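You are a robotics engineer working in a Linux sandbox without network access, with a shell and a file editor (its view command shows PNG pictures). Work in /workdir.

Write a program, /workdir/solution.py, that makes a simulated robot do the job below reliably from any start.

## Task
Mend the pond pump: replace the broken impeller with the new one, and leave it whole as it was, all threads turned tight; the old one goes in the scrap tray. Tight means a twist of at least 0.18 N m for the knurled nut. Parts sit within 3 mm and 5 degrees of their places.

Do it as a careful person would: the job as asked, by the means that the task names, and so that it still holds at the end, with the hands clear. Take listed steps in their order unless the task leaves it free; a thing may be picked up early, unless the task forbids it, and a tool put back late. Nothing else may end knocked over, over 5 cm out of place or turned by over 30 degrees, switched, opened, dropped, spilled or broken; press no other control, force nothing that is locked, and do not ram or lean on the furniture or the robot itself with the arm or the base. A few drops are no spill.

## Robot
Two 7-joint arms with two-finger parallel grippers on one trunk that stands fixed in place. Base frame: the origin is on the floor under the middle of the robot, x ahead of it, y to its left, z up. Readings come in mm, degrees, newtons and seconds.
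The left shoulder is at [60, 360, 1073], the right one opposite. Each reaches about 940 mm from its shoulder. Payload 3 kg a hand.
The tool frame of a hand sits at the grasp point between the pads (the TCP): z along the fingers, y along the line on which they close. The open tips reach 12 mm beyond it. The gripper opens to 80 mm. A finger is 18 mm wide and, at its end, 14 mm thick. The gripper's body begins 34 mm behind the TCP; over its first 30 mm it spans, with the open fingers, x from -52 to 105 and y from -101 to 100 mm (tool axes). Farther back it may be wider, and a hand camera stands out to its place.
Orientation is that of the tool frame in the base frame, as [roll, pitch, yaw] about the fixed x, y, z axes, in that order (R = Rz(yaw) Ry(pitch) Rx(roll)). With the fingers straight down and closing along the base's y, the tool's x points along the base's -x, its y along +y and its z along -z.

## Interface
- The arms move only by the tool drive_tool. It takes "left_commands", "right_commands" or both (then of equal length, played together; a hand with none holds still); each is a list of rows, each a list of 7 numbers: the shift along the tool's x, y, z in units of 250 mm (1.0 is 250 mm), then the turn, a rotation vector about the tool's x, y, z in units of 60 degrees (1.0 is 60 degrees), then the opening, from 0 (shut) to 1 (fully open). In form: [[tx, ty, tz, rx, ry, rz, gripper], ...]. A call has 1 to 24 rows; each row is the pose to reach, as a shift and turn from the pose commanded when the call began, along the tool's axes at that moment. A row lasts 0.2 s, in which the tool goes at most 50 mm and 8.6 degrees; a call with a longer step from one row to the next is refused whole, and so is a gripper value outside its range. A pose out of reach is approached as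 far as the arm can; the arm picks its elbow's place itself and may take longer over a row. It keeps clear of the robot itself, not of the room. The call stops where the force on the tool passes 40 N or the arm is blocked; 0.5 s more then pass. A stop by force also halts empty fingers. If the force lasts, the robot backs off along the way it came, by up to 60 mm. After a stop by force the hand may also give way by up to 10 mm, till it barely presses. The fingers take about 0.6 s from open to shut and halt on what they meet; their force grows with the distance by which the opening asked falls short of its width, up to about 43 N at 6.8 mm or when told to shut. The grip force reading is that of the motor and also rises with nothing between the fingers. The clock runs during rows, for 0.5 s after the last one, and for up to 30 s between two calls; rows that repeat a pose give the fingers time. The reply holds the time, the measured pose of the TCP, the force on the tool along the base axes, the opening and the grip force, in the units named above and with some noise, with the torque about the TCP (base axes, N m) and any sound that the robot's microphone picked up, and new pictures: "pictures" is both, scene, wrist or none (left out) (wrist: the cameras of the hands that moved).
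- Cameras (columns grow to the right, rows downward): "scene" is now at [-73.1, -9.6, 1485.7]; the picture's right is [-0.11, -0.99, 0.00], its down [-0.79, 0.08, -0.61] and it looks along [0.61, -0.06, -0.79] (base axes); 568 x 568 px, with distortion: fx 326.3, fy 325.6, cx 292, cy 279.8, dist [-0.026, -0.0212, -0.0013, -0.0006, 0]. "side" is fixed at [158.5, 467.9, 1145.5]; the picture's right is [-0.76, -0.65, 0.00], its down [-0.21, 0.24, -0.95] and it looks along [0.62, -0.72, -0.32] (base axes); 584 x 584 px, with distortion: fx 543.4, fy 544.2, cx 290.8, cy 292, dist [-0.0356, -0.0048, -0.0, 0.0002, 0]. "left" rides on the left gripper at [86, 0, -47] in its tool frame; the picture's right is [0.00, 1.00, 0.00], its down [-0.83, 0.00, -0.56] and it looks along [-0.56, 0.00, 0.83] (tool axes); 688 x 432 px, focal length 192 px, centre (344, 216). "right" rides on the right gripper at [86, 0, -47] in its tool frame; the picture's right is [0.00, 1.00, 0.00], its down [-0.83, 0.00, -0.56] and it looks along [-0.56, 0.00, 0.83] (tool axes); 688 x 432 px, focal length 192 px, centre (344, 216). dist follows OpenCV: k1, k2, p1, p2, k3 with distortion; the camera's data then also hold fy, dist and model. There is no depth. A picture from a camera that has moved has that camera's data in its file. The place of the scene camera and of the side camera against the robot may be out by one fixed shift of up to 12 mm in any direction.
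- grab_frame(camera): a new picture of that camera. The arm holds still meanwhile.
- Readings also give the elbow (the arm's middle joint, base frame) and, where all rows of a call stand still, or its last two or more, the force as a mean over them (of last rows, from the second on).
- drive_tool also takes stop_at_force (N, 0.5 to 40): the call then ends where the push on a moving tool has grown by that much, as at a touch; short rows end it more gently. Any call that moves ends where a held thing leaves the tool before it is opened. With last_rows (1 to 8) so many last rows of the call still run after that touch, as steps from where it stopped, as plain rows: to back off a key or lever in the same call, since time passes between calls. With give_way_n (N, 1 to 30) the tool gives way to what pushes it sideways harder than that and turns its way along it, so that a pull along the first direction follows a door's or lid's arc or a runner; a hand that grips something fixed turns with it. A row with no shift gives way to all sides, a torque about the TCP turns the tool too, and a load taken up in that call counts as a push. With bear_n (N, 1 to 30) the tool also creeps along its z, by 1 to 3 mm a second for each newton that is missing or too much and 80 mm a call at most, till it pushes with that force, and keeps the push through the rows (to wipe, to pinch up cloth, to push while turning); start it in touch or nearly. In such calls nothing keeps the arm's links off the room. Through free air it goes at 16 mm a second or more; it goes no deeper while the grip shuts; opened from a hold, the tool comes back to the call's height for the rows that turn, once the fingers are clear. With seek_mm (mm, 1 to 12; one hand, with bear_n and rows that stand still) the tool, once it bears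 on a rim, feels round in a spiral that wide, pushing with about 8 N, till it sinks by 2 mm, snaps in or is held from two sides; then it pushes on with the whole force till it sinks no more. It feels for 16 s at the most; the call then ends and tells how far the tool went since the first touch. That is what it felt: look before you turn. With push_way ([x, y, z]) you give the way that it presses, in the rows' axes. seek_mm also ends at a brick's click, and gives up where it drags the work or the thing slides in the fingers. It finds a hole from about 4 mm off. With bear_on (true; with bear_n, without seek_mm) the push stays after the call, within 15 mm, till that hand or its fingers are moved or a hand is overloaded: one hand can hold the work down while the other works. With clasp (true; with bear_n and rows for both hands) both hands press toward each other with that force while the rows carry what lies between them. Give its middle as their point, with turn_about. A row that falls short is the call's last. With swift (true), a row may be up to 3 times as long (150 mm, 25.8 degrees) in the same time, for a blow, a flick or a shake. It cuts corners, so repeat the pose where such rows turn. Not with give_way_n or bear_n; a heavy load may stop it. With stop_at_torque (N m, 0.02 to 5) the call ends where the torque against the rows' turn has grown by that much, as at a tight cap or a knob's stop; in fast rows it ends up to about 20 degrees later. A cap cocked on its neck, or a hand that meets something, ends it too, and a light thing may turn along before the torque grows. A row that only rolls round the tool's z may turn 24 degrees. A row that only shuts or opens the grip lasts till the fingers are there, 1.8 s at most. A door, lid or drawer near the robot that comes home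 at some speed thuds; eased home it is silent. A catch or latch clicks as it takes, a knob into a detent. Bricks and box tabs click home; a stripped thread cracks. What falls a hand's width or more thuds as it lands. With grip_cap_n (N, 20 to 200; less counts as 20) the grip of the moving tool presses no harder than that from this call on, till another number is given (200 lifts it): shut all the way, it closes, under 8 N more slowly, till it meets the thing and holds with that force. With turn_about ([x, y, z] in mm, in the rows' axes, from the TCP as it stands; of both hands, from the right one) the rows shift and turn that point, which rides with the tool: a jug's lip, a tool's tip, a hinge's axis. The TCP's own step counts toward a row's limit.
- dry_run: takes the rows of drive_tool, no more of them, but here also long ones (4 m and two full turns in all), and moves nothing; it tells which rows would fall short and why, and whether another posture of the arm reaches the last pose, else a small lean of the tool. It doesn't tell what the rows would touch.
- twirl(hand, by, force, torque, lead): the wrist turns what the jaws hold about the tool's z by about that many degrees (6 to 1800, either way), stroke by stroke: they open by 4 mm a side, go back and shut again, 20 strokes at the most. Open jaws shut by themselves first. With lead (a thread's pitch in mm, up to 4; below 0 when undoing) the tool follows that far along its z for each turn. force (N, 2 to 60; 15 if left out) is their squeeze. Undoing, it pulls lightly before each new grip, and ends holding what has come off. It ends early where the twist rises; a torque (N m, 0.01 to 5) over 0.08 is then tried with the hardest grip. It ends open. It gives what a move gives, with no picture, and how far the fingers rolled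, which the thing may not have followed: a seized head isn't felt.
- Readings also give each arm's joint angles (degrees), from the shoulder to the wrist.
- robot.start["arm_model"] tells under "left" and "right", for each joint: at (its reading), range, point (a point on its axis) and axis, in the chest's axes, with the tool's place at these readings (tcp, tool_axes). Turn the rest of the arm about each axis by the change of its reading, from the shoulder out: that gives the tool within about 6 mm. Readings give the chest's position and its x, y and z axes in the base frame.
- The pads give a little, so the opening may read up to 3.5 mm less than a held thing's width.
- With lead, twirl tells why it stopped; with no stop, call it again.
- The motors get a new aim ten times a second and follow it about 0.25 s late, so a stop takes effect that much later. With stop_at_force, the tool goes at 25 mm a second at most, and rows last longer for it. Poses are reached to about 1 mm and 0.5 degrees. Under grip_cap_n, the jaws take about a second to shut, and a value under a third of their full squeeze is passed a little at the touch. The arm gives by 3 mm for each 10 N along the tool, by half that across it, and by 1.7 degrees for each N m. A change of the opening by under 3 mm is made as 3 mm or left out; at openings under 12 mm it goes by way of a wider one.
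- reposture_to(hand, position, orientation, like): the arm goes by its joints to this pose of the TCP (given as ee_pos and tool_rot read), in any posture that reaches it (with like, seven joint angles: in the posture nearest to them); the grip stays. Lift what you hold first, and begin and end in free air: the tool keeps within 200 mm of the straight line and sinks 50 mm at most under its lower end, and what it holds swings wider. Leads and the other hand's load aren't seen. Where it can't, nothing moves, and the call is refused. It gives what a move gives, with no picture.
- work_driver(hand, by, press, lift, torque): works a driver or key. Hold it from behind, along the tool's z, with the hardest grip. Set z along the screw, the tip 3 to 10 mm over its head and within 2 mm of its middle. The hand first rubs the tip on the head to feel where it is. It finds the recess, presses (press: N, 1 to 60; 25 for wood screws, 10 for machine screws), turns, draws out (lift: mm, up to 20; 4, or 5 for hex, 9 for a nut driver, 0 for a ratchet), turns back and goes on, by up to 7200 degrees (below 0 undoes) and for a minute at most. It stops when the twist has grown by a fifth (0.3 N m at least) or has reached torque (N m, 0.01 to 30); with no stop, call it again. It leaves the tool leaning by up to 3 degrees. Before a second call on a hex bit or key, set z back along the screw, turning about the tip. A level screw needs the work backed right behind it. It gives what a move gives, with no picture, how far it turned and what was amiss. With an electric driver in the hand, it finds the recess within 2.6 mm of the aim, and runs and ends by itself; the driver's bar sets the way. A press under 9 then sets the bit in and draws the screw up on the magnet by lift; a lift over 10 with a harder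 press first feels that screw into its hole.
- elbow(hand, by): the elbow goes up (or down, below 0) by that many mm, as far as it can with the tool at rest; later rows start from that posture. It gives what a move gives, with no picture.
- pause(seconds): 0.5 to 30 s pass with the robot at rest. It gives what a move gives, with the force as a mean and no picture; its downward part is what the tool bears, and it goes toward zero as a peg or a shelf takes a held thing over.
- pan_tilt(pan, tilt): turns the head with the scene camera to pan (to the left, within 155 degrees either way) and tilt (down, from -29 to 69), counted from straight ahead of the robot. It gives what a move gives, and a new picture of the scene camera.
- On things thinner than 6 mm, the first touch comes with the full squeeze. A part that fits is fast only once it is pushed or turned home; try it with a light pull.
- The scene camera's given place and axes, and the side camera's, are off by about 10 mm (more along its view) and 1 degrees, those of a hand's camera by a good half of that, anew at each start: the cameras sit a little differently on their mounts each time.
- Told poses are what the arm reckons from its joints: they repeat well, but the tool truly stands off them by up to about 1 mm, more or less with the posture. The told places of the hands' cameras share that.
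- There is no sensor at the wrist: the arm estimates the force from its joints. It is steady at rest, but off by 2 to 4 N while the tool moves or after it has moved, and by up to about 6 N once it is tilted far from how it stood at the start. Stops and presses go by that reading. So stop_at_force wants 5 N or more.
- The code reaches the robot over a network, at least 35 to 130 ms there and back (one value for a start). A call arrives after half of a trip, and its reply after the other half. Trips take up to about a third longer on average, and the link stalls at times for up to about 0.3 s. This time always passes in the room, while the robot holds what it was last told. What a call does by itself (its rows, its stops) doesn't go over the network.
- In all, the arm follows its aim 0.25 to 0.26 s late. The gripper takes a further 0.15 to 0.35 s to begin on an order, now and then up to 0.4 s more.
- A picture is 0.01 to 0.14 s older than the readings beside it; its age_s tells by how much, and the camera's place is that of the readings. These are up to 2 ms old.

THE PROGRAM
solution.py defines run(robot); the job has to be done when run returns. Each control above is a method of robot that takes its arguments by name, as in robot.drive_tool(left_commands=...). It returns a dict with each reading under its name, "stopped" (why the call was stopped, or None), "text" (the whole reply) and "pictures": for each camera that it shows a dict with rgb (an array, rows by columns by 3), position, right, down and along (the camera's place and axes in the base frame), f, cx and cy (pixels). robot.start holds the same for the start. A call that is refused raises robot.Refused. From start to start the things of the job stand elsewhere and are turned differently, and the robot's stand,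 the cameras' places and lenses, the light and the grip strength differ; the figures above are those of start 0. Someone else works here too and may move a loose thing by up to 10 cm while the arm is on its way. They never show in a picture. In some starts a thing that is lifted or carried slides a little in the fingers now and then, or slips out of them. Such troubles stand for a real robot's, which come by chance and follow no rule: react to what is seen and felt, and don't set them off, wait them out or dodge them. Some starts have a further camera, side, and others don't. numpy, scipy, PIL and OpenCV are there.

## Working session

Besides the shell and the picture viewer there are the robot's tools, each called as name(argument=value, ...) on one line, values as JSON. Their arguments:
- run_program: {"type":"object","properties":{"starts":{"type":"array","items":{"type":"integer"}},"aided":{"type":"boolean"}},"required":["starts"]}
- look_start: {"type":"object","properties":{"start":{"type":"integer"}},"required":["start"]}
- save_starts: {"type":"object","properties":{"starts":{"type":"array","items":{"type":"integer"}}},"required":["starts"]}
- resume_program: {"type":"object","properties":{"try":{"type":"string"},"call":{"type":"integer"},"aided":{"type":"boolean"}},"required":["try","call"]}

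Start 0 reads:
time_s: 0.0
left_ee_pos: [578.7, 132.2, 1018.3]
left_tool_rot: [-180.0, 0.0, -180.0]
left_contact_force: [-0.1, 0.0, 0.0]
left_wrist_torque: [0.01, 0.0, 0.01]
left_finger_gap: 79.9
left_gripper_force: 0.1
left_joint angles: [19.2, 6.3, 4.6, 118.7, -0.6, 54.9, 24.2]
left_elbow: [168.0, 314.9, 1377.8]
right_ee_pos: [423.0, -333.1, 1063.6]
right_tool_rot: [180.0, 0.1, -180.0]
right_contact_force: [0.2, 0.0, -0.1]
right_wrist_torque: [0.0, 0.03, 0.01]
right_finger_gap: 79.9
right_gripper_force: 0.1
right_joint angles: [0.4, -32.6, 3.6, 151.4, 2.2, 61.1, 2.4]
right_elbow: [-41.1, -355.9, 1384.1]
chest position: [-0.0, -0.1, 1073.0]
chest axes: [[1.0, 0.0, 0.0], [0.0, 1.0, 0.0], [0.0, 0.0, 1.0]]
head pan, tilt: [-6.0, 52.3]
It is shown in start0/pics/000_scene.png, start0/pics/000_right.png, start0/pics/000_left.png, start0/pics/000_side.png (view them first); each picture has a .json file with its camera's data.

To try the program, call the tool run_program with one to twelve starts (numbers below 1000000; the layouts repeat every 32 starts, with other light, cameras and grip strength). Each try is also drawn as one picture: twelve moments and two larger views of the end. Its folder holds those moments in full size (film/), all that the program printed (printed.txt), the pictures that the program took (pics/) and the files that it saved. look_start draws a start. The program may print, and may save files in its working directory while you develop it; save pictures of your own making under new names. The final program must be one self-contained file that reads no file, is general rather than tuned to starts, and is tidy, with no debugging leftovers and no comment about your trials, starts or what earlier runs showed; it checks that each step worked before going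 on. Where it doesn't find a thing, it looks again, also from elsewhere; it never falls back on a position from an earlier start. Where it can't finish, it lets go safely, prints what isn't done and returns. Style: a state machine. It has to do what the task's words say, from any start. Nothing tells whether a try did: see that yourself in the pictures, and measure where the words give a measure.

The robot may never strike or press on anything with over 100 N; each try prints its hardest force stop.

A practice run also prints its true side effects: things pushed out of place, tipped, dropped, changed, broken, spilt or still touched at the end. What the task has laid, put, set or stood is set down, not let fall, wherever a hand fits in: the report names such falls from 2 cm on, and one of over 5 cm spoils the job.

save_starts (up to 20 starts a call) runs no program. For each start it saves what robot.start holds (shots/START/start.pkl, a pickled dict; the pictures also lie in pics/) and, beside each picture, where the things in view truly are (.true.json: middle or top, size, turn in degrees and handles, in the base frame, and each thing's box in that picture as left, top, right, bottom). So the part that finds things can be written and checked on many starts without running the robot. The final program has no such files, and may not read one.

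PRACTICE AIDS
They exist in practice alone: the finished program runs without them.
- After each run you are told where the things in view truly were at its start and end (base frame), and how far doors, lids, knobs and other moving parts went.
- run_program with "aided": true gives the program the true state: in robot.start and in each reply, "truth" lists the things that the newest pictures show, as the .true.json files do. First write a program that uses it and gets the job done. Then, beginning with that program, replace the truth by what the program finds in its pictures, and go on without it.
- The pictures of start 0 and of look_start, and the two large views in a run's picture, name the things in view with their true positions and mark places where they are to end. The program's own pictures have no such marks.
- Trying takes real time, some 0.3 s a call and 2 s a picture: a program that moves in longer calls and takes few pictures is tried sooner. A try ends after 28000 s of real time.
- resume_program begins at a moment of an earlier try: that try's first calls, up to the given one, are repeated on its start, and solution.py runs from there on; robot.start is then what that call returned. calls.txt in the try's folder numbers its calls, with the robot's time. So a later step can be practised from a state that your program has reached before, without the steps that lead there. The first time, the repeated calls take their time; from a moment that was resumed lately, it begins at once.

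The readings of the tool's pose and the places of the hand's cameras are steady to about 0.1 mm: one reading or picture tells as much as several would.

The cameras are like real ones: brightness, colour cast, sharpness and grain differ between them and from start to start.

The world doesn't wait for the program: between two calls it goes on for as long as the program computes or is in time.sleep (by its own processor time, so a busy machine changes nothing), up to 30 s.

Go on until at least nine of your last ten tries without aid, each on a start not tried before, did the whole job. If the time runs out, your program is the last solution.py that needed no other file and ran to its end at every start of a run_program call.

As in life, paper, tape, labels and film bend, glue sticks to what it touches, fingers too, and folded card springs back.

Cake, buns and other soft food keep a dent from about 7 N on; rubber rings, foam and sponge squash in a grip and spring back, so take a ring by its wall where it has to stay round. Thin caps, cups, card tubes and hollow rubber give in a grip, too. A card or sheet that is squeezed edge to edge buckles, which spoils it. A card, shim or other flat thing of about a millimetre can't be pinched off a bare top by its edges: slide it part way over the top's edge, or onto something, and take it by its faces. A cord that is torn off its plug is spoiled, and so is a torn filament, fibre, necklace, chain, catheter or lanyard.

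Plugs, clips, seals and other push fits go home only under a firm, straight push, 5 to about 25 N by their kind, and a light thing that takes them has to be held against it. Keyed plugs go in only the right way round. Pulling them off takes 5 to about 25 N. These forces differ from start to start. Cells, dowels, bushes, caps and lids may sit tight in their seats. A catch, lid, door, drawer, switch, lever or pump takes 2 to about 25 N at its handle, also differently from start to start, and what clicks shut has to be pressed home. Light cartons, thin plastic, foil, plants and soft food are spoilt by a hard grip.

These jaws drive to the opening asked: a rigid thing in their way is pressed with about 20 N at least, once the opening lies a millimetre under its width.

```bash
cd /workdir; ls -laR . | head -60; cat start0/pics/*.json; nproc; free -g; python3 -c "import cv2, scipy, numpy; print(cv2.__version__, scipy.__version__, numpy.__version__)"; pip list 2>/dev/null
```

```text
.:
total 16
drwxr-xr-x  4 agent agent 4096 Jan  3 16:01 .
drwxr-xr-x 22 root  root  4096 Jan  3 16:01 ..
drwxr-xr-x  2 agent agent 4096 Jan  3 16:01 pics
drwxr-xr-x  3 agent agent 4096 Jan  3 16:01 start0

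./pics:
total 8
drwxr-xr-x 2 agent agent 4096 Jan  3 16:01 .
drwxr-xr-x 4 agent agent 4096 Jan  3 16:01 ..

./start0:
total 12
drwxr-xr-x 3 agent agent 4096 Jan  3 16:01 .
drwxr-xr-x 4 agent agent 4096 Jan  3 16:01 ..
drwxr-xr-x 2 agent agent 4096 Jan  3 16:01 pics

./start0/pics:
total 1820
drwxr-xr-x 2 agent agent   4096 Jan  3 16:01 .
drwxr-xr-x 3 agent agent   4096 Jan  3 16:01 ..
-rw-r--r-- 1 agent agent    192 Jan  1  1970 000_left.json
-rw-r--r-- 1 agent agent 403118 Jan  1  1970 000_left.png
-rw-r--r-- 1 agent agent    193 Jan  1  1970 000_right.json
-rw-r--r-- 1 agent agent 459495 Jan  1  1970 000_right.png
-rw-r--r-- 1 agent agent    275 Jan  1  1970 000_scene.json
-rw-r--r-- 1 agent agent 444187 Jan  1  1970 000_scene.png
-rw-r--r-- 1 agent agent    272 Jan  1  1970 000_side.json
-rw-r--r-- 1 agent agent 524053 Jan  1  1970 000_side.png
{"position": [493.0, 132.5, 1065.8], "right": [0.001, 1.0, 0.0011], "down": [0.8263, -0.0014, 0.5632], "along": [0.5632, 0.0004, -0.8263], "f": 191.5, "cx": 344.0, "cy": 216.0, "age_s": 0.033}{"position": [337.7, -331.4, 1111.3], "right": [0.0021, 1.0, 0.0016], "down": [0.8262, -0.0026, 0.5635], "along": [0.5635, 0.0002, -0.8262], "f": 191.5, "cx": 344.0, "cy": 216.0, "age_s": 0.05}{"position": [-73.1, -9.6, 1485.7], "right": [-0.1052, -0.9945, 0.0], "down": [-0.7866, 0.0832, -0.6118], "along": [0.6084, -0.0643, -0.791], "f": 326.3, "cx": 292.0, "cy": 279.8, "fy": 325.6, "dist": [-0.026, -0.0212, -0.0013, -0.0006, 0], "model": "radial", "age_s": 0.047}{"position": [158.5, 467.9, 1145.5], "right": [-0.7604, -0.6495, 0.0], "down": [-0.2062, 0.2414, -0.9483], "along": [0.6159, -0.721, -0.3175], "f": 543.4, "cx": 290.8, "cy": 292.0, "fy": 544.2, "dist": [-0.0356, -0.0048, -0.0, 0.0002, 0], "model": "radial", "age_s": 0.11}2
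               total        used        free      shared  buff/cache   available
Mem:               3           0           3           0           0           3
Swap:              0           0           0
4.12.0 1.16.1 2.3.5
```

View /workdir/start0/pics/000_scene.png

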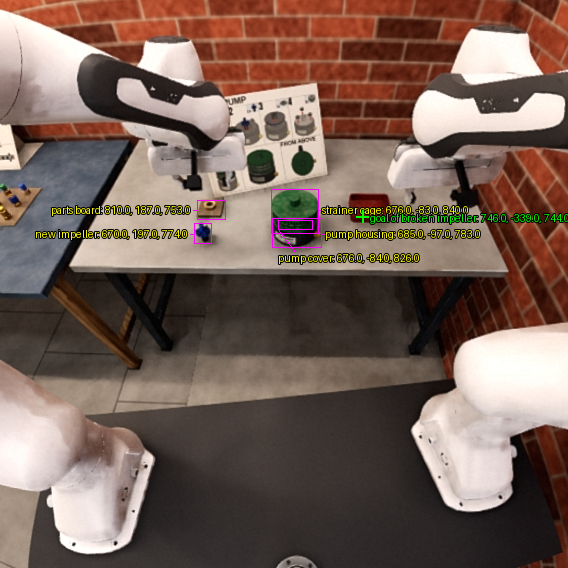

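View /workdir/start0/pics/000_right.png

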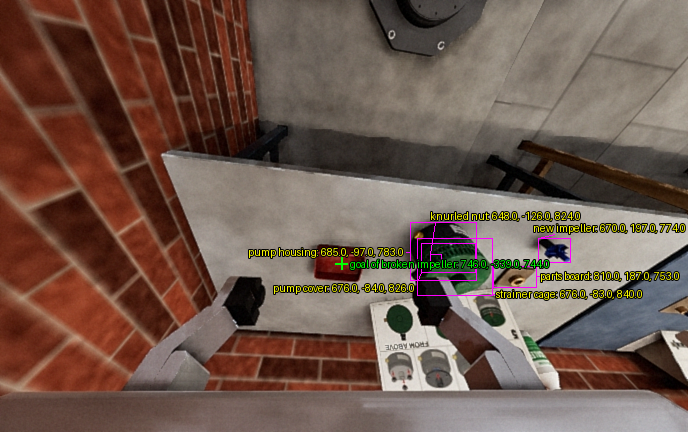

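View /workdir/start0/pics/000_left.png

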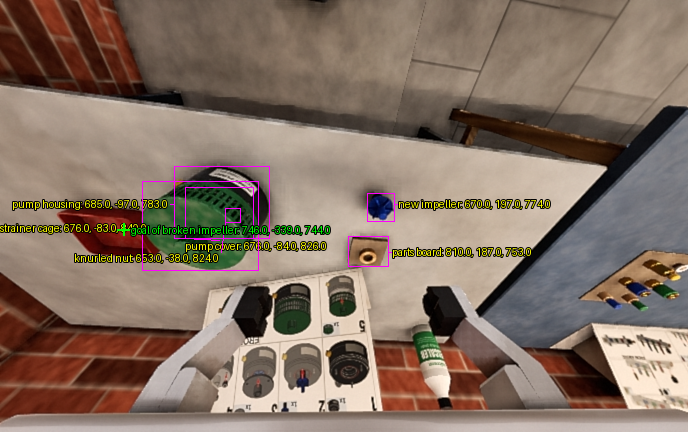

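View /workdir/start0/pics/000_side.png

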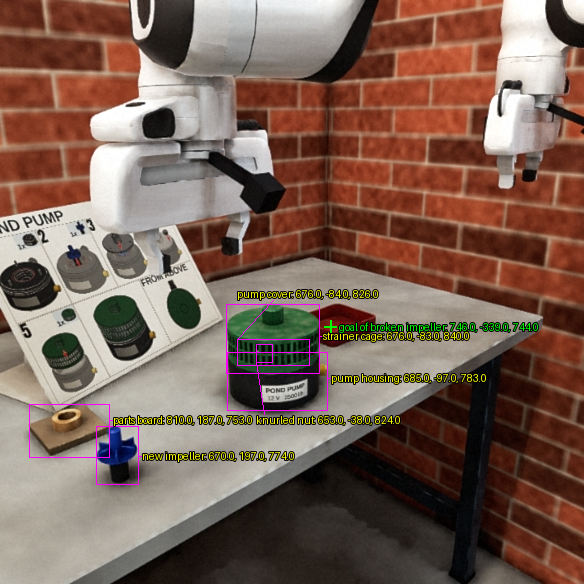

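save_starts(starts=[0,1,2,3,4,5,6,7,8,9,10,11,12,13,14,15,16,17,18,19])

```text
shots/0: start.pkl, pics/000_scene.true.json, pics/000_right.true.json, pics/000_left.true.json, pics/000_side.true.json
shots/1: start.pkl, pics/000_scene.true.json, pics/000_right.true.json, pics/000_left.true.json, pics/000_side.true.json
shots/2: start.pkl, pics/000_scene.true.json, pics/000_right.true.json, pics/000_left.true.json, pics/000_side.true.json
shots/3: start.pkl, pics/000_scene.true.json, pics/000_right.true.json, pics/000_left.true.json, pics/000_side.true.json
shots/4: start.pkl, pics/000_scene.true.json, pics/000_right.true.json, pics/000_left.true.json, pics/000_side.true.json
shots/5: start.pkl, pics/000_scene.true.json, pics/000_right.true.json, pics/000_left.true.json, pics/000_side.true.json
shots/6: start.pkl, pics/000_scene.true.json, pics/000_right.true.json, pics/000_left.true.json, pics/000_side.true.json
shots/7: start.pkl, pics/000_scene.true.json, pics/000_right.true.json, pics/000_left.true.json, pics/000_side.true.json
shots/8: start.pkl, pics/000_scene.true.json, pics/000_right.true.json, pics/000_left.true.json, pics/000_side.true.json
shots/9: start.pkl, pics/000_scene.true.json, pics/000_right.true.json, pics/000_left.true.json, pics/000_side.true.json
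shots/10: start.pkl, pics/000_scene.true.json, pics/000_right.true.json, pics/000_left.true.json, pics/000_side.true.json
shots/11: start.pkl, pics/000_scene.true.json, pics/000_right.true.json, pics/000_left.true.json, pics/000_side.true.json
shots/12: start.pkl, pics/000_scene.true.json, pics/000_right.true.json, pics/000_left.true.json, pics/000_side.true.json
shots/13: start.pkl, pics/000_scene.true.json, pics/000_right.true.json, pics/000_left.true.json, pics/000_side.true.json
shots/14: start.pkl, pics/000_scene.true.json, pics/000_right.true.json, pics/000_left.true.json, pics/000_side.true.json
shots/15: start.pkl, pics/000_scene.true.json, pics/000_right.true.json, pics/000_left.true.json, pics/000_side.true.json
shots/16: start.pkl, pics/000_scene.true.json, pics/000_right.true.json, pics/000_left.true.json, pics/000_side.true.json
shots/17: start.pkl, pics/000_scene.true.json, pics/000_right.true.json, pics/000_left.true.json, pics/000_side.true.json
shots/18: start.pkl, pics/000_scene.true.json, pics/000_right.true.json, pics/000_left.true.json, pics/000_side.true.json
shots/19: start.pkl, pics/000_scene.true.json, pics/000_right.true.json, pics/000_left.true.json, pics/000_side.true.json
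```

save_starts(starts=[20,21,22,23,24,25,26,27,28,29,30,31])

```text
shots/20: start.pkl, pics/000_scene.true.json, pics/000_right.true.json, pics/000_left.true.json, pics/000_side.true.json
shots/21: start.pkl, pics/000_scene.true.json, pics/000_right.true.json, pics/000_left.true.json, pics/000_side.true.json
shots/22: start.pkl, pics/000_scene.true.json, pics/000_right.true.json, pics/000_left.true.json, pics/000_side.true.json
shots/23: start.pkl, pics/000_scene.true.json, pics/000_right.true.json, pics/000_left.true.json, pics/000_side.true.json
shots/24: start.pkl, pics/000_scene.true.json, pics/000_right.true.json, pics/000_left.true.json, pics/000_side.true.json
shots/25: start.pkl, pics/000_scene.true.json, pics/000_right.true.json, pics/000_left.true.json, pics/000_side.true.json
shots/26: start.pkl, pics/000_scene.true.json, pics/000_right.true.json, pics/000_left.true.json, pics/000_side.true.json
shots/27: start.pkl, pics/000_scene.true.json, pics/000_right.true.json, pics/000_left.true.json, pics/000_side.true.json
shots/28: start.pkl, pics/000_scene.true.json, pics/000_right.true.json, pics/000_left.true.json, pics/000_side.true.json
shots/29: start.pkl, pics/000_scene.true.json, pics/000_right.true.json, pics/000_left.true.json, pics/000_side.true.json
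shots/30: start.pkl, pics/000_scene.true.json, pics/000_right.true.json, pics/000_left.true.json, pics/000_side.true.json
shots/31: start.pkl, pics/000_scene.true.json, pics/000_right.true.json, pics/000_left.true.json, pics/000_side.true.json
```

```bash
cd /workdir; ls shots/0 shots/0/pics; cat shots/0/pics/*.true.json; python3 -c "
import pickle
d=pickle.load(open('shots/0/start.pkl','rb'))
for k,v in d.items():
    if k=='pictures':
        for c,p in v.items(): print(c,{a:(b if a!='rgb' else b.shape) for a,b in p.items()})
    else: print(k,repr(v))
"
```

```text
shots/0:
pics
start.pkl

shots/0/pics:
000_left.json
000_left.png
000_left.true.json
000_right.json
000_right.png
000_right.true.json
000_scene.json
000_scene.png
000_scene.true.json
000_side.json
000_side.png
000_side.true.json
{"time_s": 0.0, "things": [{"name": "pump housing", "centre": [685.0, -97.0, 783.0], "size": [154.0, 169.0, 87.0], "yaw": -123.0, "tilt": 0, "foot_top_z": [740.0, 827.0], "box": [174, 166, 269, 238]}, {"name": "new impeller", "centre": [670.0, 197.0, 774.0], "size": [46.0, 46.0, 68.0], "yaw": -33.0, "tilt": 0, "foot_top_z": [740.0, 808.0], "box": [367, 193, 394, 221]}, {"name": "pump cover", "centre": [676.0, -84.0, 826.0], "size": [128.0, 128.0, 32.0], "yaw": -123.0, "tilt": 0, "foot_top_z": [810.0, 842.0], "box": [185, 187, 253, 238]}, {"name": "knurled nut", "centre": [648.0, -126.0, 824.0], "size": [26.0, 26.0, 17.0], "yaw": -123.0, "tilt": 0, "foot_top_z": [816.0, 833.0]}, {"name": "knurled nut", "centre": [653.0, -38.0, 824.0], "size": [26.0, 26.0, 17.0], "yaw": -123.0, "tilt": 0, "foot_top_z": [816.0, 833.0], "box": [225, 208, 240, 222]}, {"name": "strainer cage", "centre": [676.0, -83.0, 840.0], "size": [139.0, 138.0, 75.0], "yaw": -123.0, "tilt": 0, "foot_top_z": [802.0,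 877.0], "box": [142, 181, 258, 270]}, {"name": "scrap tray", "top": [746.0, -339.0, 744.0], "size": [120.0, 100.0], "yaw": -97.0}, {"name": "parts board", "centre": [810.0, 187.0, 753.0], "size": [80.0, 80.0, 26.0], "yaw": -97.0, "tilt": 0, "foot_top_z": [740.0, 766.0], "box": [348, 236, 388, 266]}]}{"time_s": 0.0, "things": [{"name": "pump housing", "centre": [685.0, -97.0, 783.0], "size": [154.0, 169.0, 87.0], "yaw": -123.0, "tilt": 0, "foot_top_z": [740.0, 827.0], "box": [410, 222, 476, 280]}, {"name": "new impeller", "centre": [670.0, 197.0, 774.0], "size": [46.0, 46.0, 68.0], "yaw": -33.0, "tilt": 0, "foot_top_z": [740.0, 808.0], "box": [538, 238, 570, 262]}, {"name": "pump cover", "centre": [676.0, -84.0, 826.0], "size": [128.0, 128.0, 32.0], "yaw": -123.0, "tilt": 0, "foot_top_z": [810.0, 842.0], "box": [421, 243, 475, 272]}, {"name": "knurled nut", "centre": [648.0, -126.0, 824.0], "size": [26.0, 26.0, 17.0], "yaw": -123.0, "tilt": 0, "foot_top_z": [816.0, 833.0], "box": [430, 254, 441, 265]}, {"name": "knurled nut", "centre": [653.0, -38.0, 824.0], "size": [26.0, 26.0, 17.0], "yaw": -123.0, "tilt": 0, "foot_top_z": [816.0, 833.0]}, {"name": "strainer cage", "centre": [676.0, -83.0, 840.0], "size": [139.0, 138.0, 75.0], "yaw": -123.0, "tilt": 0, "foot_top_z": [802.0, 877.0], "box": [417, 238, 492, 295]}, {"name": "scrap tray", "top": [746.0, -339.0, 744.0], "size": [120.0, 100.0], "yaw": -97.0}, {"name": "parts board", "centre": [810.0, 187.0, 753.0], "size": [80.0, 80.0, 26.0], "yaw": -97.0, "tilt": 0, "foot_top_z": [740.0, 766.0], "box": [493, 266, 536, 287]}]}{"time_s": 0.0, "things": [{"name": "pump housing", "centre": [685.0, -97.0, 783.0], "size": [154.0, 169.0, 87.0], "yaw": -123.0, "tilt": 0, "foot_top_z": [740.0, 827.0], "box": [272, 218, 321, 247]}, {"name":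 "new impeller", "centre": [670.0, 197.0, 774.0], "size": [46.0, 46.0, 68.0], "yaw": -33.0, "tilt": 0, "foot_top_z": [740.0, 808.0], "box": [194, 223, 211, 243]}, {"name": "pump cover", "centre": [676.0, -84.0, 826.0], "size": [128.0, 128.0, 32.0], "yaw": -123.0, "tilt": 0, "foot_top_z": [810.0, 842.0], "box": [278, 220, 312, 229]}, {"name": "knurled nut", "centre": [648.0, -126.0, 824.0], "size": [26.0, 26.0, 17.0], "yaw": -123.0, "tilt": 0, "foot_top_z": [816.0, 833.0]}, {"name": "knurled nut", "centre": [653.0, -38.0, 824.0], "size": [26.0, 26.0, 17.0], "yaw": -123.0, "tilt": 0, "foot_top_z": [816.0, 833.0]}, {"name": "strainer cage", "centre": [676.0, -83.0, 840.0], "size": [139.0, 138.0, 75.0], "yaw": -123.0, "tilt": 0, "foot_top_z": [802.0, 877.0], "box": [271, 189, 318, 233]}, {"name": "scrap tray", "top": [746.0, -339.0, 744.0], "size": [120.0, 100.0], "yaw": -97.0}, {"name": "parts board", "centre": [810.0, 187.0, 753.0], "size": [80.0, 80.0, 26.0], "yaw": -97.0, "tilt": 0, "foot_top_z": [740.0, 766.0], "box": [197, 200, 225, 219]}]}{"time_s": 0.0, "things": [{"name": "pump housing", "centre": [685.0, -97.0, 783.0], "size": [154.0, 169.0, 87.0], "yaw": -123.0, "tilt": 0, "foot_top_z": [740.0, 827.0], "box": [227, 352, 327, 410]}, {"name": "new impeller", "centre": [670.0, 197.0, 774.0], "size": [46.0, 46.0, 68.0], "yaw": -33.0, "tilt": 0, "foot_top_z": [740.0, 808.0], "box": [96, 426, 138, 484]}, {"name": "pump cover", "centre": [676.0, -84.0, 826.0], "size": [128.0, 128.0, 32.0], "yaw": -123.0, "tilt": 0, "foot_top_z": [810.0, 842.0], "box": [237, 339, 309, 365]}, {"name": "knurled nut", "centre": [648.0, -126.0, 824.0], "size": [26.0, 26.0, 17.0], "yaw": -123.0, "tilt": 0, "foot_top_z": [816.0, 833.0]}, {"name": "knurled nut", "centre": [653.0, -38.0, 824.0],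 "size": [26.0, 26.0, 17.0], "yaw": -123.0, "tilt": 0, "foot_top_z": [816.0, 833.0], "box": [256, 344, 272, 362]}, {"name": "strainer cage", "centre": [676.0, -83.0, 840.0], "size": [139.0, 138.0, 75.0], "yaw": -123.0, "tilt": 0, "foot_top_z": [802.0, 877.0], "box": [226, 304, 319, 373]}, {"name": "scrap tray", "top": [746.0, -339.0, 744.0], "size": [120.0, 100.0], "yaw": -97.0}, {"name": "parts board", "centre": [810.0, 187.0, 753.0], "size": [80.0, 80.0, 26.0], "yaw": -97.0, "tilt": 0, "foot_top_z": [740.0, 766.0], "box": [29, 404, 109, 457]}]}stopped None
text 'time_s: 0.0\nleft_ee_pos: [578.7, 132.2, 1018.3]\nleft_tool_rot: [-180.0, 0.0, -180.0]\nleft_contact_force: [-0.1, 0.0, 0.0]\nleft_wrist_torque: [0.01, 0.0, 0.01]\nleft_finger_gap: 79.9\nleft_gripper_force: 0.1\nleft_joint angles: [19.2, 6.3, 4.6, 118.7, -0.6, 54.9, 24.2]\nleft_elbow: [168.0, 314.9, 1377.8]\nright_ee_pos: [423.0, -333.1, 1063.6]\nright_tool_rot: [180.0, 0.1, -180.0]\nright_contact_force: [0.2, 0.0, -0.1]\nright_wrist_torque: [0.0, 0.03, 0.01]\nright_finger_gap: 79.9\nright_gripper_force: 0.1\nright_joint angles: [0.4, -32.6, 3.6, 151.4, 2.2, 61.1, 2.4]\nright_elbow: [-41.1, -355.9, 1384.1]\nchest position: [-0.0, -0.1, 1073.0]\nchest axes: [[1.0, 0.0, 0.0], [0.0, 1.0, 0.0], [0.0, 0.0, 1.0]]\nhead pan, tilt: [-6.0, 52.3]'
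time_s 0.0
left_ee_pos [578.7, 132.2, 1018.3]
left_tool_rot [-180.0, 0.0, -180.0]
left_contact_force [-0.1, 0.0, 0.0]
left_wrist_torque [0.01, 0.0, 0.01]
left_finger_gap 79.9
left_gripper_force 0.1
left_joint angles [19.2, 6.3, 4.6, 118.7, -0.6, 54.9, 24.2]
left_elbow [168.0, 314.9, 1377.8]
right_ee_pos [423.0, -333.1, 1063.6]
right_tool_rot [180.0, 0.1, -180.0]
right_contact_force [0.2, 0.0, -0.1]
right_wrist_torque [0.0, 0.03, 0.01]
right_finger_gap 79.9
right_gripper_force 0.1
right_joint angles [0.4, -32.6, 3.6, 151.4, 2.2, 61.1, 2.4]
right_elbow [-41.1, -355.9, 1384.1]
chest position [-0.0, -0.1, 1073.0]
chest axes [[1.0, 0.0, 0.0], [0.0, 1.0, 0.0], [0.0, 0.0, 1.0]]
head pan, tilt [-6.0, 52.3]
scene {'position': array([ -73.1,   -9.6, 1485.7]), 'right': array([-0.1052, -0.9945,  0.    ]), 'down': array([-0.7866,  0.0832, -0.6118]), 'along': array([ 0.6084, -0.0643, -0.791 ]), 'f': 326.3, 'cx': 292.0, 'cy': 279.8, 'fy': 325.6, 'dist': array([-0.026 , -0.0212, -0.0013, -0.0006,  0.    ]), 'model': 'radial', 'age_s': 0.047, 'rgb': (568, 568, 3)}
right {'position': array([ 337.7, -331.4, 1111.3]), 'right': array([0.0021, 1.    , 0.0016]), 'down': array([ 0.8262, -0.0026,  0.5635]), 'along': array([ 5.635e-01,  2.000e-04, -8.262e-01]), 'f': 191.5, 'cx': 344.0, 'cy': 216.0, 'age_s': 0.05, 'rgb': (432, 688, 3)}
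left {'position': array([ 493. ,  132.5, 1065.8]), 'right': array([0.001 , 1.    , 0.0011]), 'down': array([ 0.8263, -0.0014,  0.5632]), 'along': array([ 5.632e-01,  4.000e-04, -8.263e-01]), 'f': 191.5, 'cx': 344.0, 'cy': 216.0, 'age_s': 0.033, 'rgb': (432, 688, 3)}
side {'position': array([ 158.5,  467.9, 1145.5]), 'right': array([-0.7604, -0.6495,  0.    ]), 'down': array([-0.2062,  0.2414, -0.9483]), 'along': array([ 0.6159, -0.721 , -0.3175]), 'f': 543.4, 'cx': 290.8, 'cy': 292.0, 'fy': 544.2, 'dist': array([-0.0356, -0.0048, -0.    ,  0.0002,  0.    ]), 'model': 'radial', 'age_s': 0.11, 'rgb': (584, 584, 3)}
arm_model {'left': {'at': [19.22, 6.3, 4.6, 118.74, -0.61, 54.95, 24.18], 'range': [[-164.0, 164.0], [-99.0, 99.0], [-164.0, 164.0], [6.0, 174.0], [-164.0, 164.0], [-33.0, 179.0], [-209.0, 119.0]], 'point': [[60.0, 360.0, 0.0], [60.0, 360.0, 0.0], [92.7, 348.6, 314.1], [167.7, 315.4, 305.1], [498.3, 168.2, 152.3], [498.3, 168.2, 152.3], [578.6, 132.2, 45.3]], 'axis': [[0.0, 0.0, -1.0], [0.3292, 0.9442, 0.0], [-0.1036, 0.0361, -0.994], [0.4035, 0.915, -0.0088], [-0.7473, 0.3351, 0.5738], [0.4091, 0.9125, 0.0], [-0.0005, 0.0003, 1.0]], 'slides': [False, False, False, False, False, False, False], 'tcp': [578.7, 132.1, -54.7], 'tool_axes': [[-1.0, -0.0006, -0.0005], [-0.0006, 1.0, -0.0003], [0.0005, -0.0003, -1.0]]}, 'right': {'at': [0.43, -32.61, 3.56, 151.4, 2.2, 61.12, 2.38], 'range': [[-164.0, 164.0], [-99.0, 99.0], [-164.0, 164.0], [6.0, 174.0], [-164.0, 164.0], [-33.0, 179.0], [-209.0, 119.0]], 'point': [[60.0, -360.0, 0.0], [60.0, -360.0, 0.0], [-110.3, -361.3, 266.2], [-41.0, -355.6, 310.6], [334.8, -336.9, 197.7], [334.8, -336.9, 197.7], [422.8, -333.3, 90.7]], 'axis': [[0.0, 0.0, 1.0], [-0.0075, 1.0, 0.0], [-0.5388, -0.004, 0.8424], [-0.0598, 0.9977, -0.0334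], [0.8754, 0.0363, -0.4821], [-0.0413, 0.9991, 0.0002], [0.0009, 0.0002, -1.0]], 'slides': [False, False, False, False, False, False, False], 'tcp': [422.9, -333.2, -9.3], 'tool_axes': [[-1.0, 0.0003, -0.0009], [0.0003, 1.0, 0.0002], [0.0009, 0.0002, -1.0]]}}
```

```bash
cd /workdir; cat > summ.py <<'E'
import json,glob,pickle
for s in range(32):
    d=pickle.load(open(f'shots/{s}/start.pkl','rb'))
    th={}
    for f in glob.glob(f'shots/{s}/pics/*.true.json'):
        for t in json.load(open(f))['things']:
            key=(t['name'],tuple(t.get('centre',t.get('top'))))
            th[key]=t
    print('==',s,list(d['pictures']),'L',d['left_ee_pos'],'R',d['right_ee_pos'],d['head pan, tilt'],d['chest position'])
    for k,t in sorted(th.items()):
        print('   ',k[0],[int(x) for x in k[1]],[int(x) for x in t['size']],t['yaw'],t.get('foot_top_z'))
E
python3 summ.py | head -120
```

```text
== 0 ['scene', 'right', 'left', 'side'] L [578.7, 132.2, 1018.3] R [423.0, -333.1, 1063.6] [-6.0, 52.3] [-0.0, -0.1, 1073.0]
    knurled nut [648, -126, 824] [26, 26, 17] -123.0 [816.0, 833.0]
    knurled nut [653, -38, 824] [26, 26, 17] -123.0 [816.0, 833.0]
    new impeller [670, 197, 774] [46, 46, 68] -33.0 [740.0, 808.0]
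    parts board [810, 187, 753] [80, 80, 26] -97.0 [740.0, 766.0]
    pump cover [676, -84, 826] [128, 128, 32] -123.0 [810.0, 842.0]
    pump housing [685, -97, 783] [154, 169, 87] -123.0 [740.0, 827.0]
    scrap tray [746, -339, 744] [120, 100] -97.0 None
    strainer cage [676, -83, 840] [139, 138, 75] -123.0 [802.0, 877.0]
== 1 ['scene', 'right', 'left', 'side'] L [585.1, 322.6, 1068.4] R [600.0, -137.5, 1010.7] [12.2, 38.8] [0.0, 0.1, 1072.9]
    knurled nut [601, 162, 824] [26, 26, 17] -85.0 [816.0, 833.0]
    knurled nut [651, 89, 824] [26, 26, 17] -85.0 [816.0, 833.0]
    new impeller [717, 352, 774] [46, 46, 68] -152.0 [740.0, 808.0]
    parts board [767, 464, 753] [80, 80, 26] -87.0 [740.0, 766.0]
    pump cover [647, 140, 826] [128, 128, 32] -85.0 [810.0, 842.0]
    pump housing [662, 134, 783] [154, 169, 87] -85.0 [740.0, 827.0]
    scrap tray [798, -65, 744] [120, 100] -87.0 None
    scrap tray [798, -65, 755] [130, 110, 30] -87.0 [740.0, 770.0]
    strainer cage [647, 140, 840] [139, 138, 75] -85.0 [802.0, 877.0]
== 2 ['scene', 'right', 'left', 'side'] L [503.4, 251.7, 1048.9] R [656.5, -126.5, 1084.1] [-1.2, 44.2] [0.1, 0.1, 1072.9]
    knurled nut [776, 107, 824] [26, 26, 17] -138.0 [816.0, 833.0]
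    knurled nut [803, 191, 824] [26, 26, 17] -138.0 [816.0, 833.0]
    new impeller [657, 280, 774] [46, 46, 68] -136.0 [740.0, 808.0]
    parts board [713, 302, 753] [80, 80, 26] -95.0 [740.0, 766.0]
    pump cover [814, 141, 826] [128, 128, 32] -138.0 [810.0, 842.0]
    pump housing [818, 125, 783] [154, 169, 87] -138.0 [740.0, 827.0]
    scrap tray [822, -138, 744] [120, 100] -86.0 None
    scrap tray [822, -138, 755] [130, 110, 30] -86.0 [740.0, 770.0]
    strainer cage [814, 141, 840] [139, 138, 75] -138.0 [802.0, 877.0]
== 3 ['scene', 'right', 'left', 'side'] L [536.6, 133.2, 1106.6] R [475.0, -311.6, 1017.0] [-8.0, 42.9] [-0.1, 0.3, 1073.0]
    knurled nut [705, -52, 824] [26, 26, 17] -60.0 [816.0, 833.0]
    knurled nut [781, -8, 824] [26, 26, 17] -60.0 [816.0, 833.0]
    new impeller [845, 108, 774] [46, 46, 68] -157.0 [740.0, 808.0]
    pump cover [756, -52, 826] [128, 128, 32] -60.0 [810.0, 842.0]
    pump housing [772, -50, 783] [154, 169, 87] -60.0 [740.0, 827.0]
    scrap tray [807, -290, 744] [120, 100] -100.0 None
    scrap tray [807, -290, 755] [130, 110, 30] -100.0 [740.0, 770.0]
    strainer cage [756, -52, 840] [139, 138, 75] -60.0 [802.0, 877.0]
== 4 ['scene', 'right', 'left', 'side'] L [464.3, 350.7, 1037.3] R [408.9, -38.5, 1068.5] [8.2, 37.2] [0.2, 0.1, 1073.0]
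    knurled nut [728, 240, 824] [26, 26, 17] -104.0 [816.0, 833.0]
    new impeller [658, 482, 774] [46, 46, 68] 48.0 [740.0, 808.0]
    parts board [783, 461, 753] [80, 80, 26] -83.0 [740.0, 766.0]
    pump cover [764, 204, 826] [128, 128, 32] -104.0 [810.0, 842.0]
    pump housing [777, 194, 783] [154, 169, 87] -104.0 [740.0, 827.0]
    scrap tray [852, -64, 744] [120, 100] -83.0 None
    strainer cage [764, 204, 840] [139, 138, 75] -104.0 [802.0, 877.0]
== 5 ['scene', 'right', 'left', 'side'] L [422.9, 464.9, 1084.4] R [484.9, -3.3, 1091.4] [23.6, 34.0] [0.0, 0.0, 1073.0]
    knurled nut [666, 333, 824] [26, 26, 17] -139.0 [816.0, 833.0]
    knurled nut [695, 417, 824] [26, 26, 17] -139.0 [816.0, 833.0]
    new impeller [709, 635, 774] [46, 46, 68] 97.0 [740.0, 808.0]
    pump cover [704, 366, 826] [128, 128, 32] -139.0 [810.0, 842.0]
    pump housing [709, 351, 783] [154, 169, 87] -139.0 [740.0, 827.0]
    scrap tray [804, 73, 744] [120, 100] -76.0 None
    strainer cage [704, 366, 840] [139, 138, 75] -139.0 [802.0, 877.0]
== 6 ['scene', 'right', 'left', 'side'] L [542.8, 184.8, 1060.5] R [507.7, -293.5, 1101.5] [-7.1, 32.3] [0.1, 0.0, 1072.9]
    knurled nut [698, -9, 824] [26, 26, 17] -92.0 [816.0, 833.0]
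    knurled nut [786, -12, 824] [26, 26, 17] -92.0 [816.0, 833.0]
    new impeller [580, 115, 774] [46, 46, 68] -51.0 [740.0, 808.0]
    parts board [814, 154, 753] [80, 80, 26] -100.0 [740.0, 766.0]
    pump cover [742, -36, 826] [128, 128, 32] -92.0 [810.0, 842.0]
    pump housing [756, -44, 783] [154, 169, 87] -92.0 [740.0, 827.0]
    scrap tray [725, -369, 744] [120, 100] -100.0 None
    scrap tray [725, -369, 755] [130, 110, 30] -100.0 [740.0, 770.0]
    strainer cage [742, -36, 840] [139, 138, 75] -92.0 [802.0, 877.0]
== 7 ['scene', 'right', 'left', 'side'] L [570.8, 158.6, 1087.4] R [526.6, -292.0, 1009.9] [5.0, 41.9] [-0.1, -0.2, 1073.0]
    knurled nut [707, -30, 824] [26, 26, 17] -65.0 [816.0, 833.0]
    knurled nut [787, 7, 824] [26, 26, 17] -65.0 [816.0, 833.0]
    new impeller [759, 314, 774] [46, 46, 68] 90.0 [740.0, 808.0]
    parts board [832, 283, 753] [80, 80, 26] -94.0 [740.0, 766.0]
    pump cover [757, -34, 826] [128, 128, 32] -65.0 [810.0, 842.0]
    pump housing [774, -35, 783] [154, 169, 87] -65.0 [740.0, 827.0]
    scrap tray [798, -246, 744] [120, 100] -94.0 None
    scrap tray [798, -246, 755] [130, 110, 30] -94.0 [740.0, 770.0]
    strainer cage [757, -34, 840] [139, 138, 75] -65.0 [802.0, 877.0]
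== 8 ['scene', 'right', 'left', 'side'] L [639.0, 235.1, 1075.6] R [536.9, -346.0, 1059.9] [4.0, 44.6] [-0.0, -0.0, 1072.9]
    knurled nut [686, -72, 824] [26, 26, 17] -59.0 [816.0, 833.0]
    knurled nut [761, -26, 824] [26, 26, 17] -59.0 [816.0, 833.0]
    knurled nut [763, -115, 824] [26, 26, 17] -59.0 [816.0, 833.0]
    new impeller [694, 320, 774] [46, 46, 68] -47.0 [740.0, 808.0]
    parts board [733, 239, 753] [80, 80, 26] -105.0 [740.0, 766.0]
    pump cover [737, -71, 826] [128, 128, 32] -59.0 [810.0, 842.0]
    pump housing [753, -70, 783] [154, 169, 87] -59.0 [740.0, 827.0]
    scrap tray [802, -302, 744] [120, 100] -95.0 None
    scrap tray [802, -302, 755] [130, 110, 30] -95.0 [740.0, 770.0]
    strainer cage [737, -71, 840] [139, 138, 75] -59.0 [802.0, 877.0]
== 9 ['scene', 'right', 'left', 'side'] L [467.5, 214.2, 1113.6] R [610.3, -232.1, 1112.1] [1.5, 37.4] [0.0, -0.1, 1073.1]
    knurled nut [728, 160, 824] [26, 26, 17] -98.0 [816.0, 833.0]
    knurled nut [761, 79, 824] [26, 26, 17] -98.0 [816.0, 833.0]
    new impeller [882, 368, 774] [46, 46, 68] -44.0 [740.0, 808.0]
    pump cover [768, 129, 826] [128, 128, 32] -98.0 [810.0, 842.0]
    pump housing [782, 120, 783] [154, 169, 87] -98.0 [740.0, 827.0]
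    scrap tray [818, -118, 744] [120, 100] -89.0 None
    scrap tray [818, -118, 755] [130, 110, 30] -89.0 [740.0, 770.0]
    strainer cage [768, 129, 840] [139, 138, 75] -98.0 [802.0, 877.0]
== 10 ['scene', 'right', 'left', 'side'] L [639.2, 241.4, 1079.9] R [599.9, -304.3, 1094.8] [1.3, 43.0] [0.0, 0.1, 1072.8]
    knurled nut [644, 72, 824] [26, 26, 17] -98.0 [816.0, 833.0]
    knurled nut [677, -10, 824] [26, 26, 17] -98.0 [816.0, 833.0]
    new impeller [735, 272, 774] [46, 46, 68] -94.0 [740.0, 808.0]
    parts board [704, 209, 753] [80, 80, 26] -89.0 [740.0, 766.0]
    pump cover [684, 40, 826] [128, 128, 32] -98.0 [810.0, 842.0]
    pump housing [697, 31, 783] [154, 169, 87] -98.0 [740.0, 827.0]
    scrap tray [759, -237, 744] [120, 100] -90.0 None
    scrap tray [759, -237, 755] [130, 110, 30] -90.0 [740.0, 770.0]
    strainer cage [684, 40, 840] [139, 138, 75] -98.0 [802.0, 877.0]
== 11 ['scene', 'right', 'left', 'side'] L [445.1, 296.9, 1019.6] R [480.5, -64.8, 1013.6] [4.9, 29.1] [0.1, 0.0, 1072.8]
    knurled nut [686, 192, 824] [26, 26, 17] -97.0 [816.0, 833.0]
    new impeller [643, 499, 774] [46, 46, 68] 49.0 [740.0, 808.0]
    parts board [751, 468, 753] [80, 80, 26] -87.0 [740.0, 766.0]
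    pump cover [727, 161, 826] [128, 128, 32] -97.0 [810.0, 842.0]
    pump housing [741, 152, 783] [154, 169, 87] -97.0 [740.0, 827.0]
    scrap tray [778, -61, 744] [120, 100] -87.0 None
    scrap tray [778, -61, 755] [130, 110, 30] -87.0 [740.0, 770.0]
    strainer cage [727, 161, 840] [139, 138, 75] -97.0 [802.0, 877.0]
== 12 ['scene', 'right', 'left', 'side'] L [504.5, 146.7, 1100.3] R [492.3, -349.9, 1112.6] [-18.2, 46.4] [-0.1, -0.1, 1072.9]
    knurled nut [704, -58, 824] [26, 26, 17] -104.0 [816.0, 833.0]
    new impeller [556, -71, 774] [46, 46, 68] 60.0 [740.0, 808.0]
    pump cover [741, -93, 826] [128, 128, 32] -104.0 [810.0, 842.0]
    pump housing [753, -103, 783] [154, 169, 87] -104.0 [740.0, 827.0]
    scrap tray [712, -401, 744] [120, 100] -100.0 None
    scrap tray [712, -401, 755] [130, 110, 30] -100.0 [740.0, 770.0]
```

```bash
cd /workdir; python3 -c "
import pickle,cv2,numpy as np
ims=[]
for s in range(32):
    d=pickle.load(open(f'shots/{s}/start.pkl','rb'))
    im=d['pictures']['scene']['rgb']
    print(s,[(c,p['rgb'].shape,p['f']) for c,p in d['pictures'].items()])
    im=cv2.resize(im,(480,480)).copy()
    cv2.putText(im,str(s),(5,25),0,0.9,(255,255,0),2)
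    ims.append(im)
for k in range(2):
    g=np.vstack([np.hstack([i[60:330] for i in ims[k*16+r*4:k*16+r*4+4]]) for r in range(4)])
    cv2.imwrite(f'pics/scenes{k}.png',g[...,::-1])
d=pickle.load(open('shots/0/start.pkl','rb'))
im=d['pictures']['side']['rgb'][180:500,0:400]
cv2.imwrite('pics/side0.png',cv2.resize(im,None,fx=4,fy=4,interpolation=cv2.INTER_CUBIC)[...,::-1])
"
```

```text
0 [('scene', (568, 568, 3), 326.3), ('right', (432, 688, 3), 191.5), ('left', (432, 688, 3), 191.5), ('side', (584, 584, 3), 543.4)]
1 [('scene', (568, 568, 3), 327.4), ('right', (432, 688, 3), 191.5), ('left', (432, 688, 3), 191.5), ('side', (584, 584, 3), 648.5)]
2 [('scene', (568, 568, 3), 324.8), ('right', (432, 688, 3), 191.5), ('left', (432, 688, 3), 191.5), ('side', (584, 584, 3), 564.1)]
3 [('scene', (568, 568, 3), 325.9), ('right', (432, 688, 3), 191.5), ('left', (432, 688, 3), 191.5), ('side', (584, 584, 3), 745.2)]
4 [('scene', (568, 568, 3), 344.4), ('right', (432, 688, 3), 191.5), ('left', (432, 688, 3), 191.5), ('side', (584, 584, 3), 688.0)]
5 [('scene', (568, 568, 3), 342.3), ('right', (432, 688, 3), 191.5), ('left', (432, 688, 3), 191.5), ('side', (584, 584, 3), 704.6)]
6 [('scene', (568, 568, 3), 326.5), ('right', (432, 688, 3), 191.5), ('left', (432, 688, 3), 191.5), ('side', (584, 584, 3), 667.6)]
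7 [('scene', (568, 568, 3), 325.5), ('right', (432, 688, 3), 191.5), ('left', (432, 688, 3), 191.5), ('side', (584, 584, 3), 745.2)]
8 [('scene', (568, 568, 3), 325.4), ('right', (432, 688, 3), 191.5), ('left', (432, 688, 3), 191.5), ('side', (584, 584, 3), 745.2)]
9 [('scene', (568, 568, 3), 335.4), ('right', (432, 688, 3), 191.5), ('left', (432, 688, 3), 191.5), ('side', (584, 584, 3), 626.0)]
10 [('scene', (568, 568, 3), 325.1), ('right', (432, 688, 3), 191.5), ('left', (432, 688, 3), 191.5), ('side', (584, 584, 3), 745.2)]
11 [('scene', (568, 568, 3), 325.5), ('right', (432, 688, 3), 191.5), ('left', (432, 688, 3), 191.5), ('side', (584, 584, 3), 590.3)]
12 [('scene', (568, 568, 3), 326.4), ('right', (432, 688, 3), 191.5), ('left', (432, 688, 3), 191.5), ('side', (584, 584, 3), 745.2)]
13 [('scene', (568, 568, 3), 328.4), ('right', (432, 688, 3), 191.5), ('left', (432, 688, 3), 191.5), ('side', (584, 584, 3), 596.2)]
14 [('scene', (568, 568, 3), 337.8), ('right', (432, 688, 3), 191.5), ('left', (432, 688, 3), 191.5), ('side', (584, 584, 3), 567.2)]
15 [('scene', (568, 568, 3), 332.8), ('right', (432, 688, 3), 191.5), ('left', (432, 688, 3), 191.5), ('side', (584, 584, 3), 745.2)]
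16 [('scene', (568, 568, 3), 327.3), ('right', (432, 688, 3), 191.5), ('left', (432, 688, 3), 191.5), ('side', (584, 584, 3), 745.2)]
17 [('scene', (568, 568, 3), 326.2), ('right', (432, 688, 3), 191.5), ('left', (432, 688, 3), 191.5), ('side', (584, 584, 3), 643.5)]
18 [('scene', (568, 568, 3), 325.7), ('right', (432, 688, 3), 191.5), ('left', (432, 688, 3), 191.5), ('side', (584, 584, 3), 745.2)]
19 [('scene', (568, 568, 3), 325.3), ('right', (432, 688, 3), 191.5), ('left', (432, 688, 3), 191.5), ('side', (584, 584, 3), 706.3)]
20 [('scene', (568, 568, 3), 327.4), ('right', (432, 688, 3), 191.5), ('left', (432, 688, 3), 191.5), ('side', (584, 584, 3), 715.4)]
21 [('scene', (568, 568, 3), 345.0), ('right', (432, 688, 3), 191.5), ('left', (432, 688, 3), 191.5), ('side', (584, 584, 3), 554.0)]
22 [('scene', (568, 568, 3), 329.9), ('right', (432, 688, 3), 191.5), ('left', (432, 688, 3), 191.5), ('side', (584, 584, 3), 533.5)]
23 [('scene', (568, 568, 3), 339.2), ('right', (432, 688, 3), 191.5), ('left', (432, 688, 3), 191.5), ('side', (584, 584, 3), 745.2)]
24 [('scene', (568, 568, 3), 324.8), ('right', (432, 688, 3), 191.5), ('left', (432, 688, 3), 191.5), ('side', (584, 584, 3), 550.1)]
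25 [('scene', (568, 568, 3), 340.2), ('right', (432, 688, 3), 191.5), ('left', (432, 688, 3), 191.5), ('side', (584, 584, 3), 606.3)]
26 [('scene', (568, 568, 3), 325.5), ('right', (432, 688, 3), 191.5), ('left', (432, 688, 3), 191.5), ('side', (584, 584, 3), 485.2)]
27 [('scene', (568, 568, 3), 326.5), ('right', (432, 688, 3), 191.5), ('left', (432, 688, 3), 191.5), ('side', (584, 584, 3), 520.6)]
28 [('scene', (568, 568, 3), 326.8), ('right', (432, 688, 3), 191.5), ('left', (432, 688, 3), 191.5), ('side', (584, 584, 3), 577.0)]
29 [('scene', (568, 568, 3), 326.7), ('right', (432, 688, 3), 191.5), ('left', (432, 688, 3), 191.5), ('side', (584, 584, 3), 485.1)]
30 [('scene', (568, 568, 3), 327.4), ('right', (432, 688, 3), 191.5), ('left', (432, 688, 3), 191.5), ('side', (584, 584, 3), 548.7)]
31 [('scene', (568, 568, 3), 340.3), ('right', (432, 688, 3), 191.5), ('left', (432, 688, 3), 191.5), ('side', (584, 584, 3), 571.3)]
```

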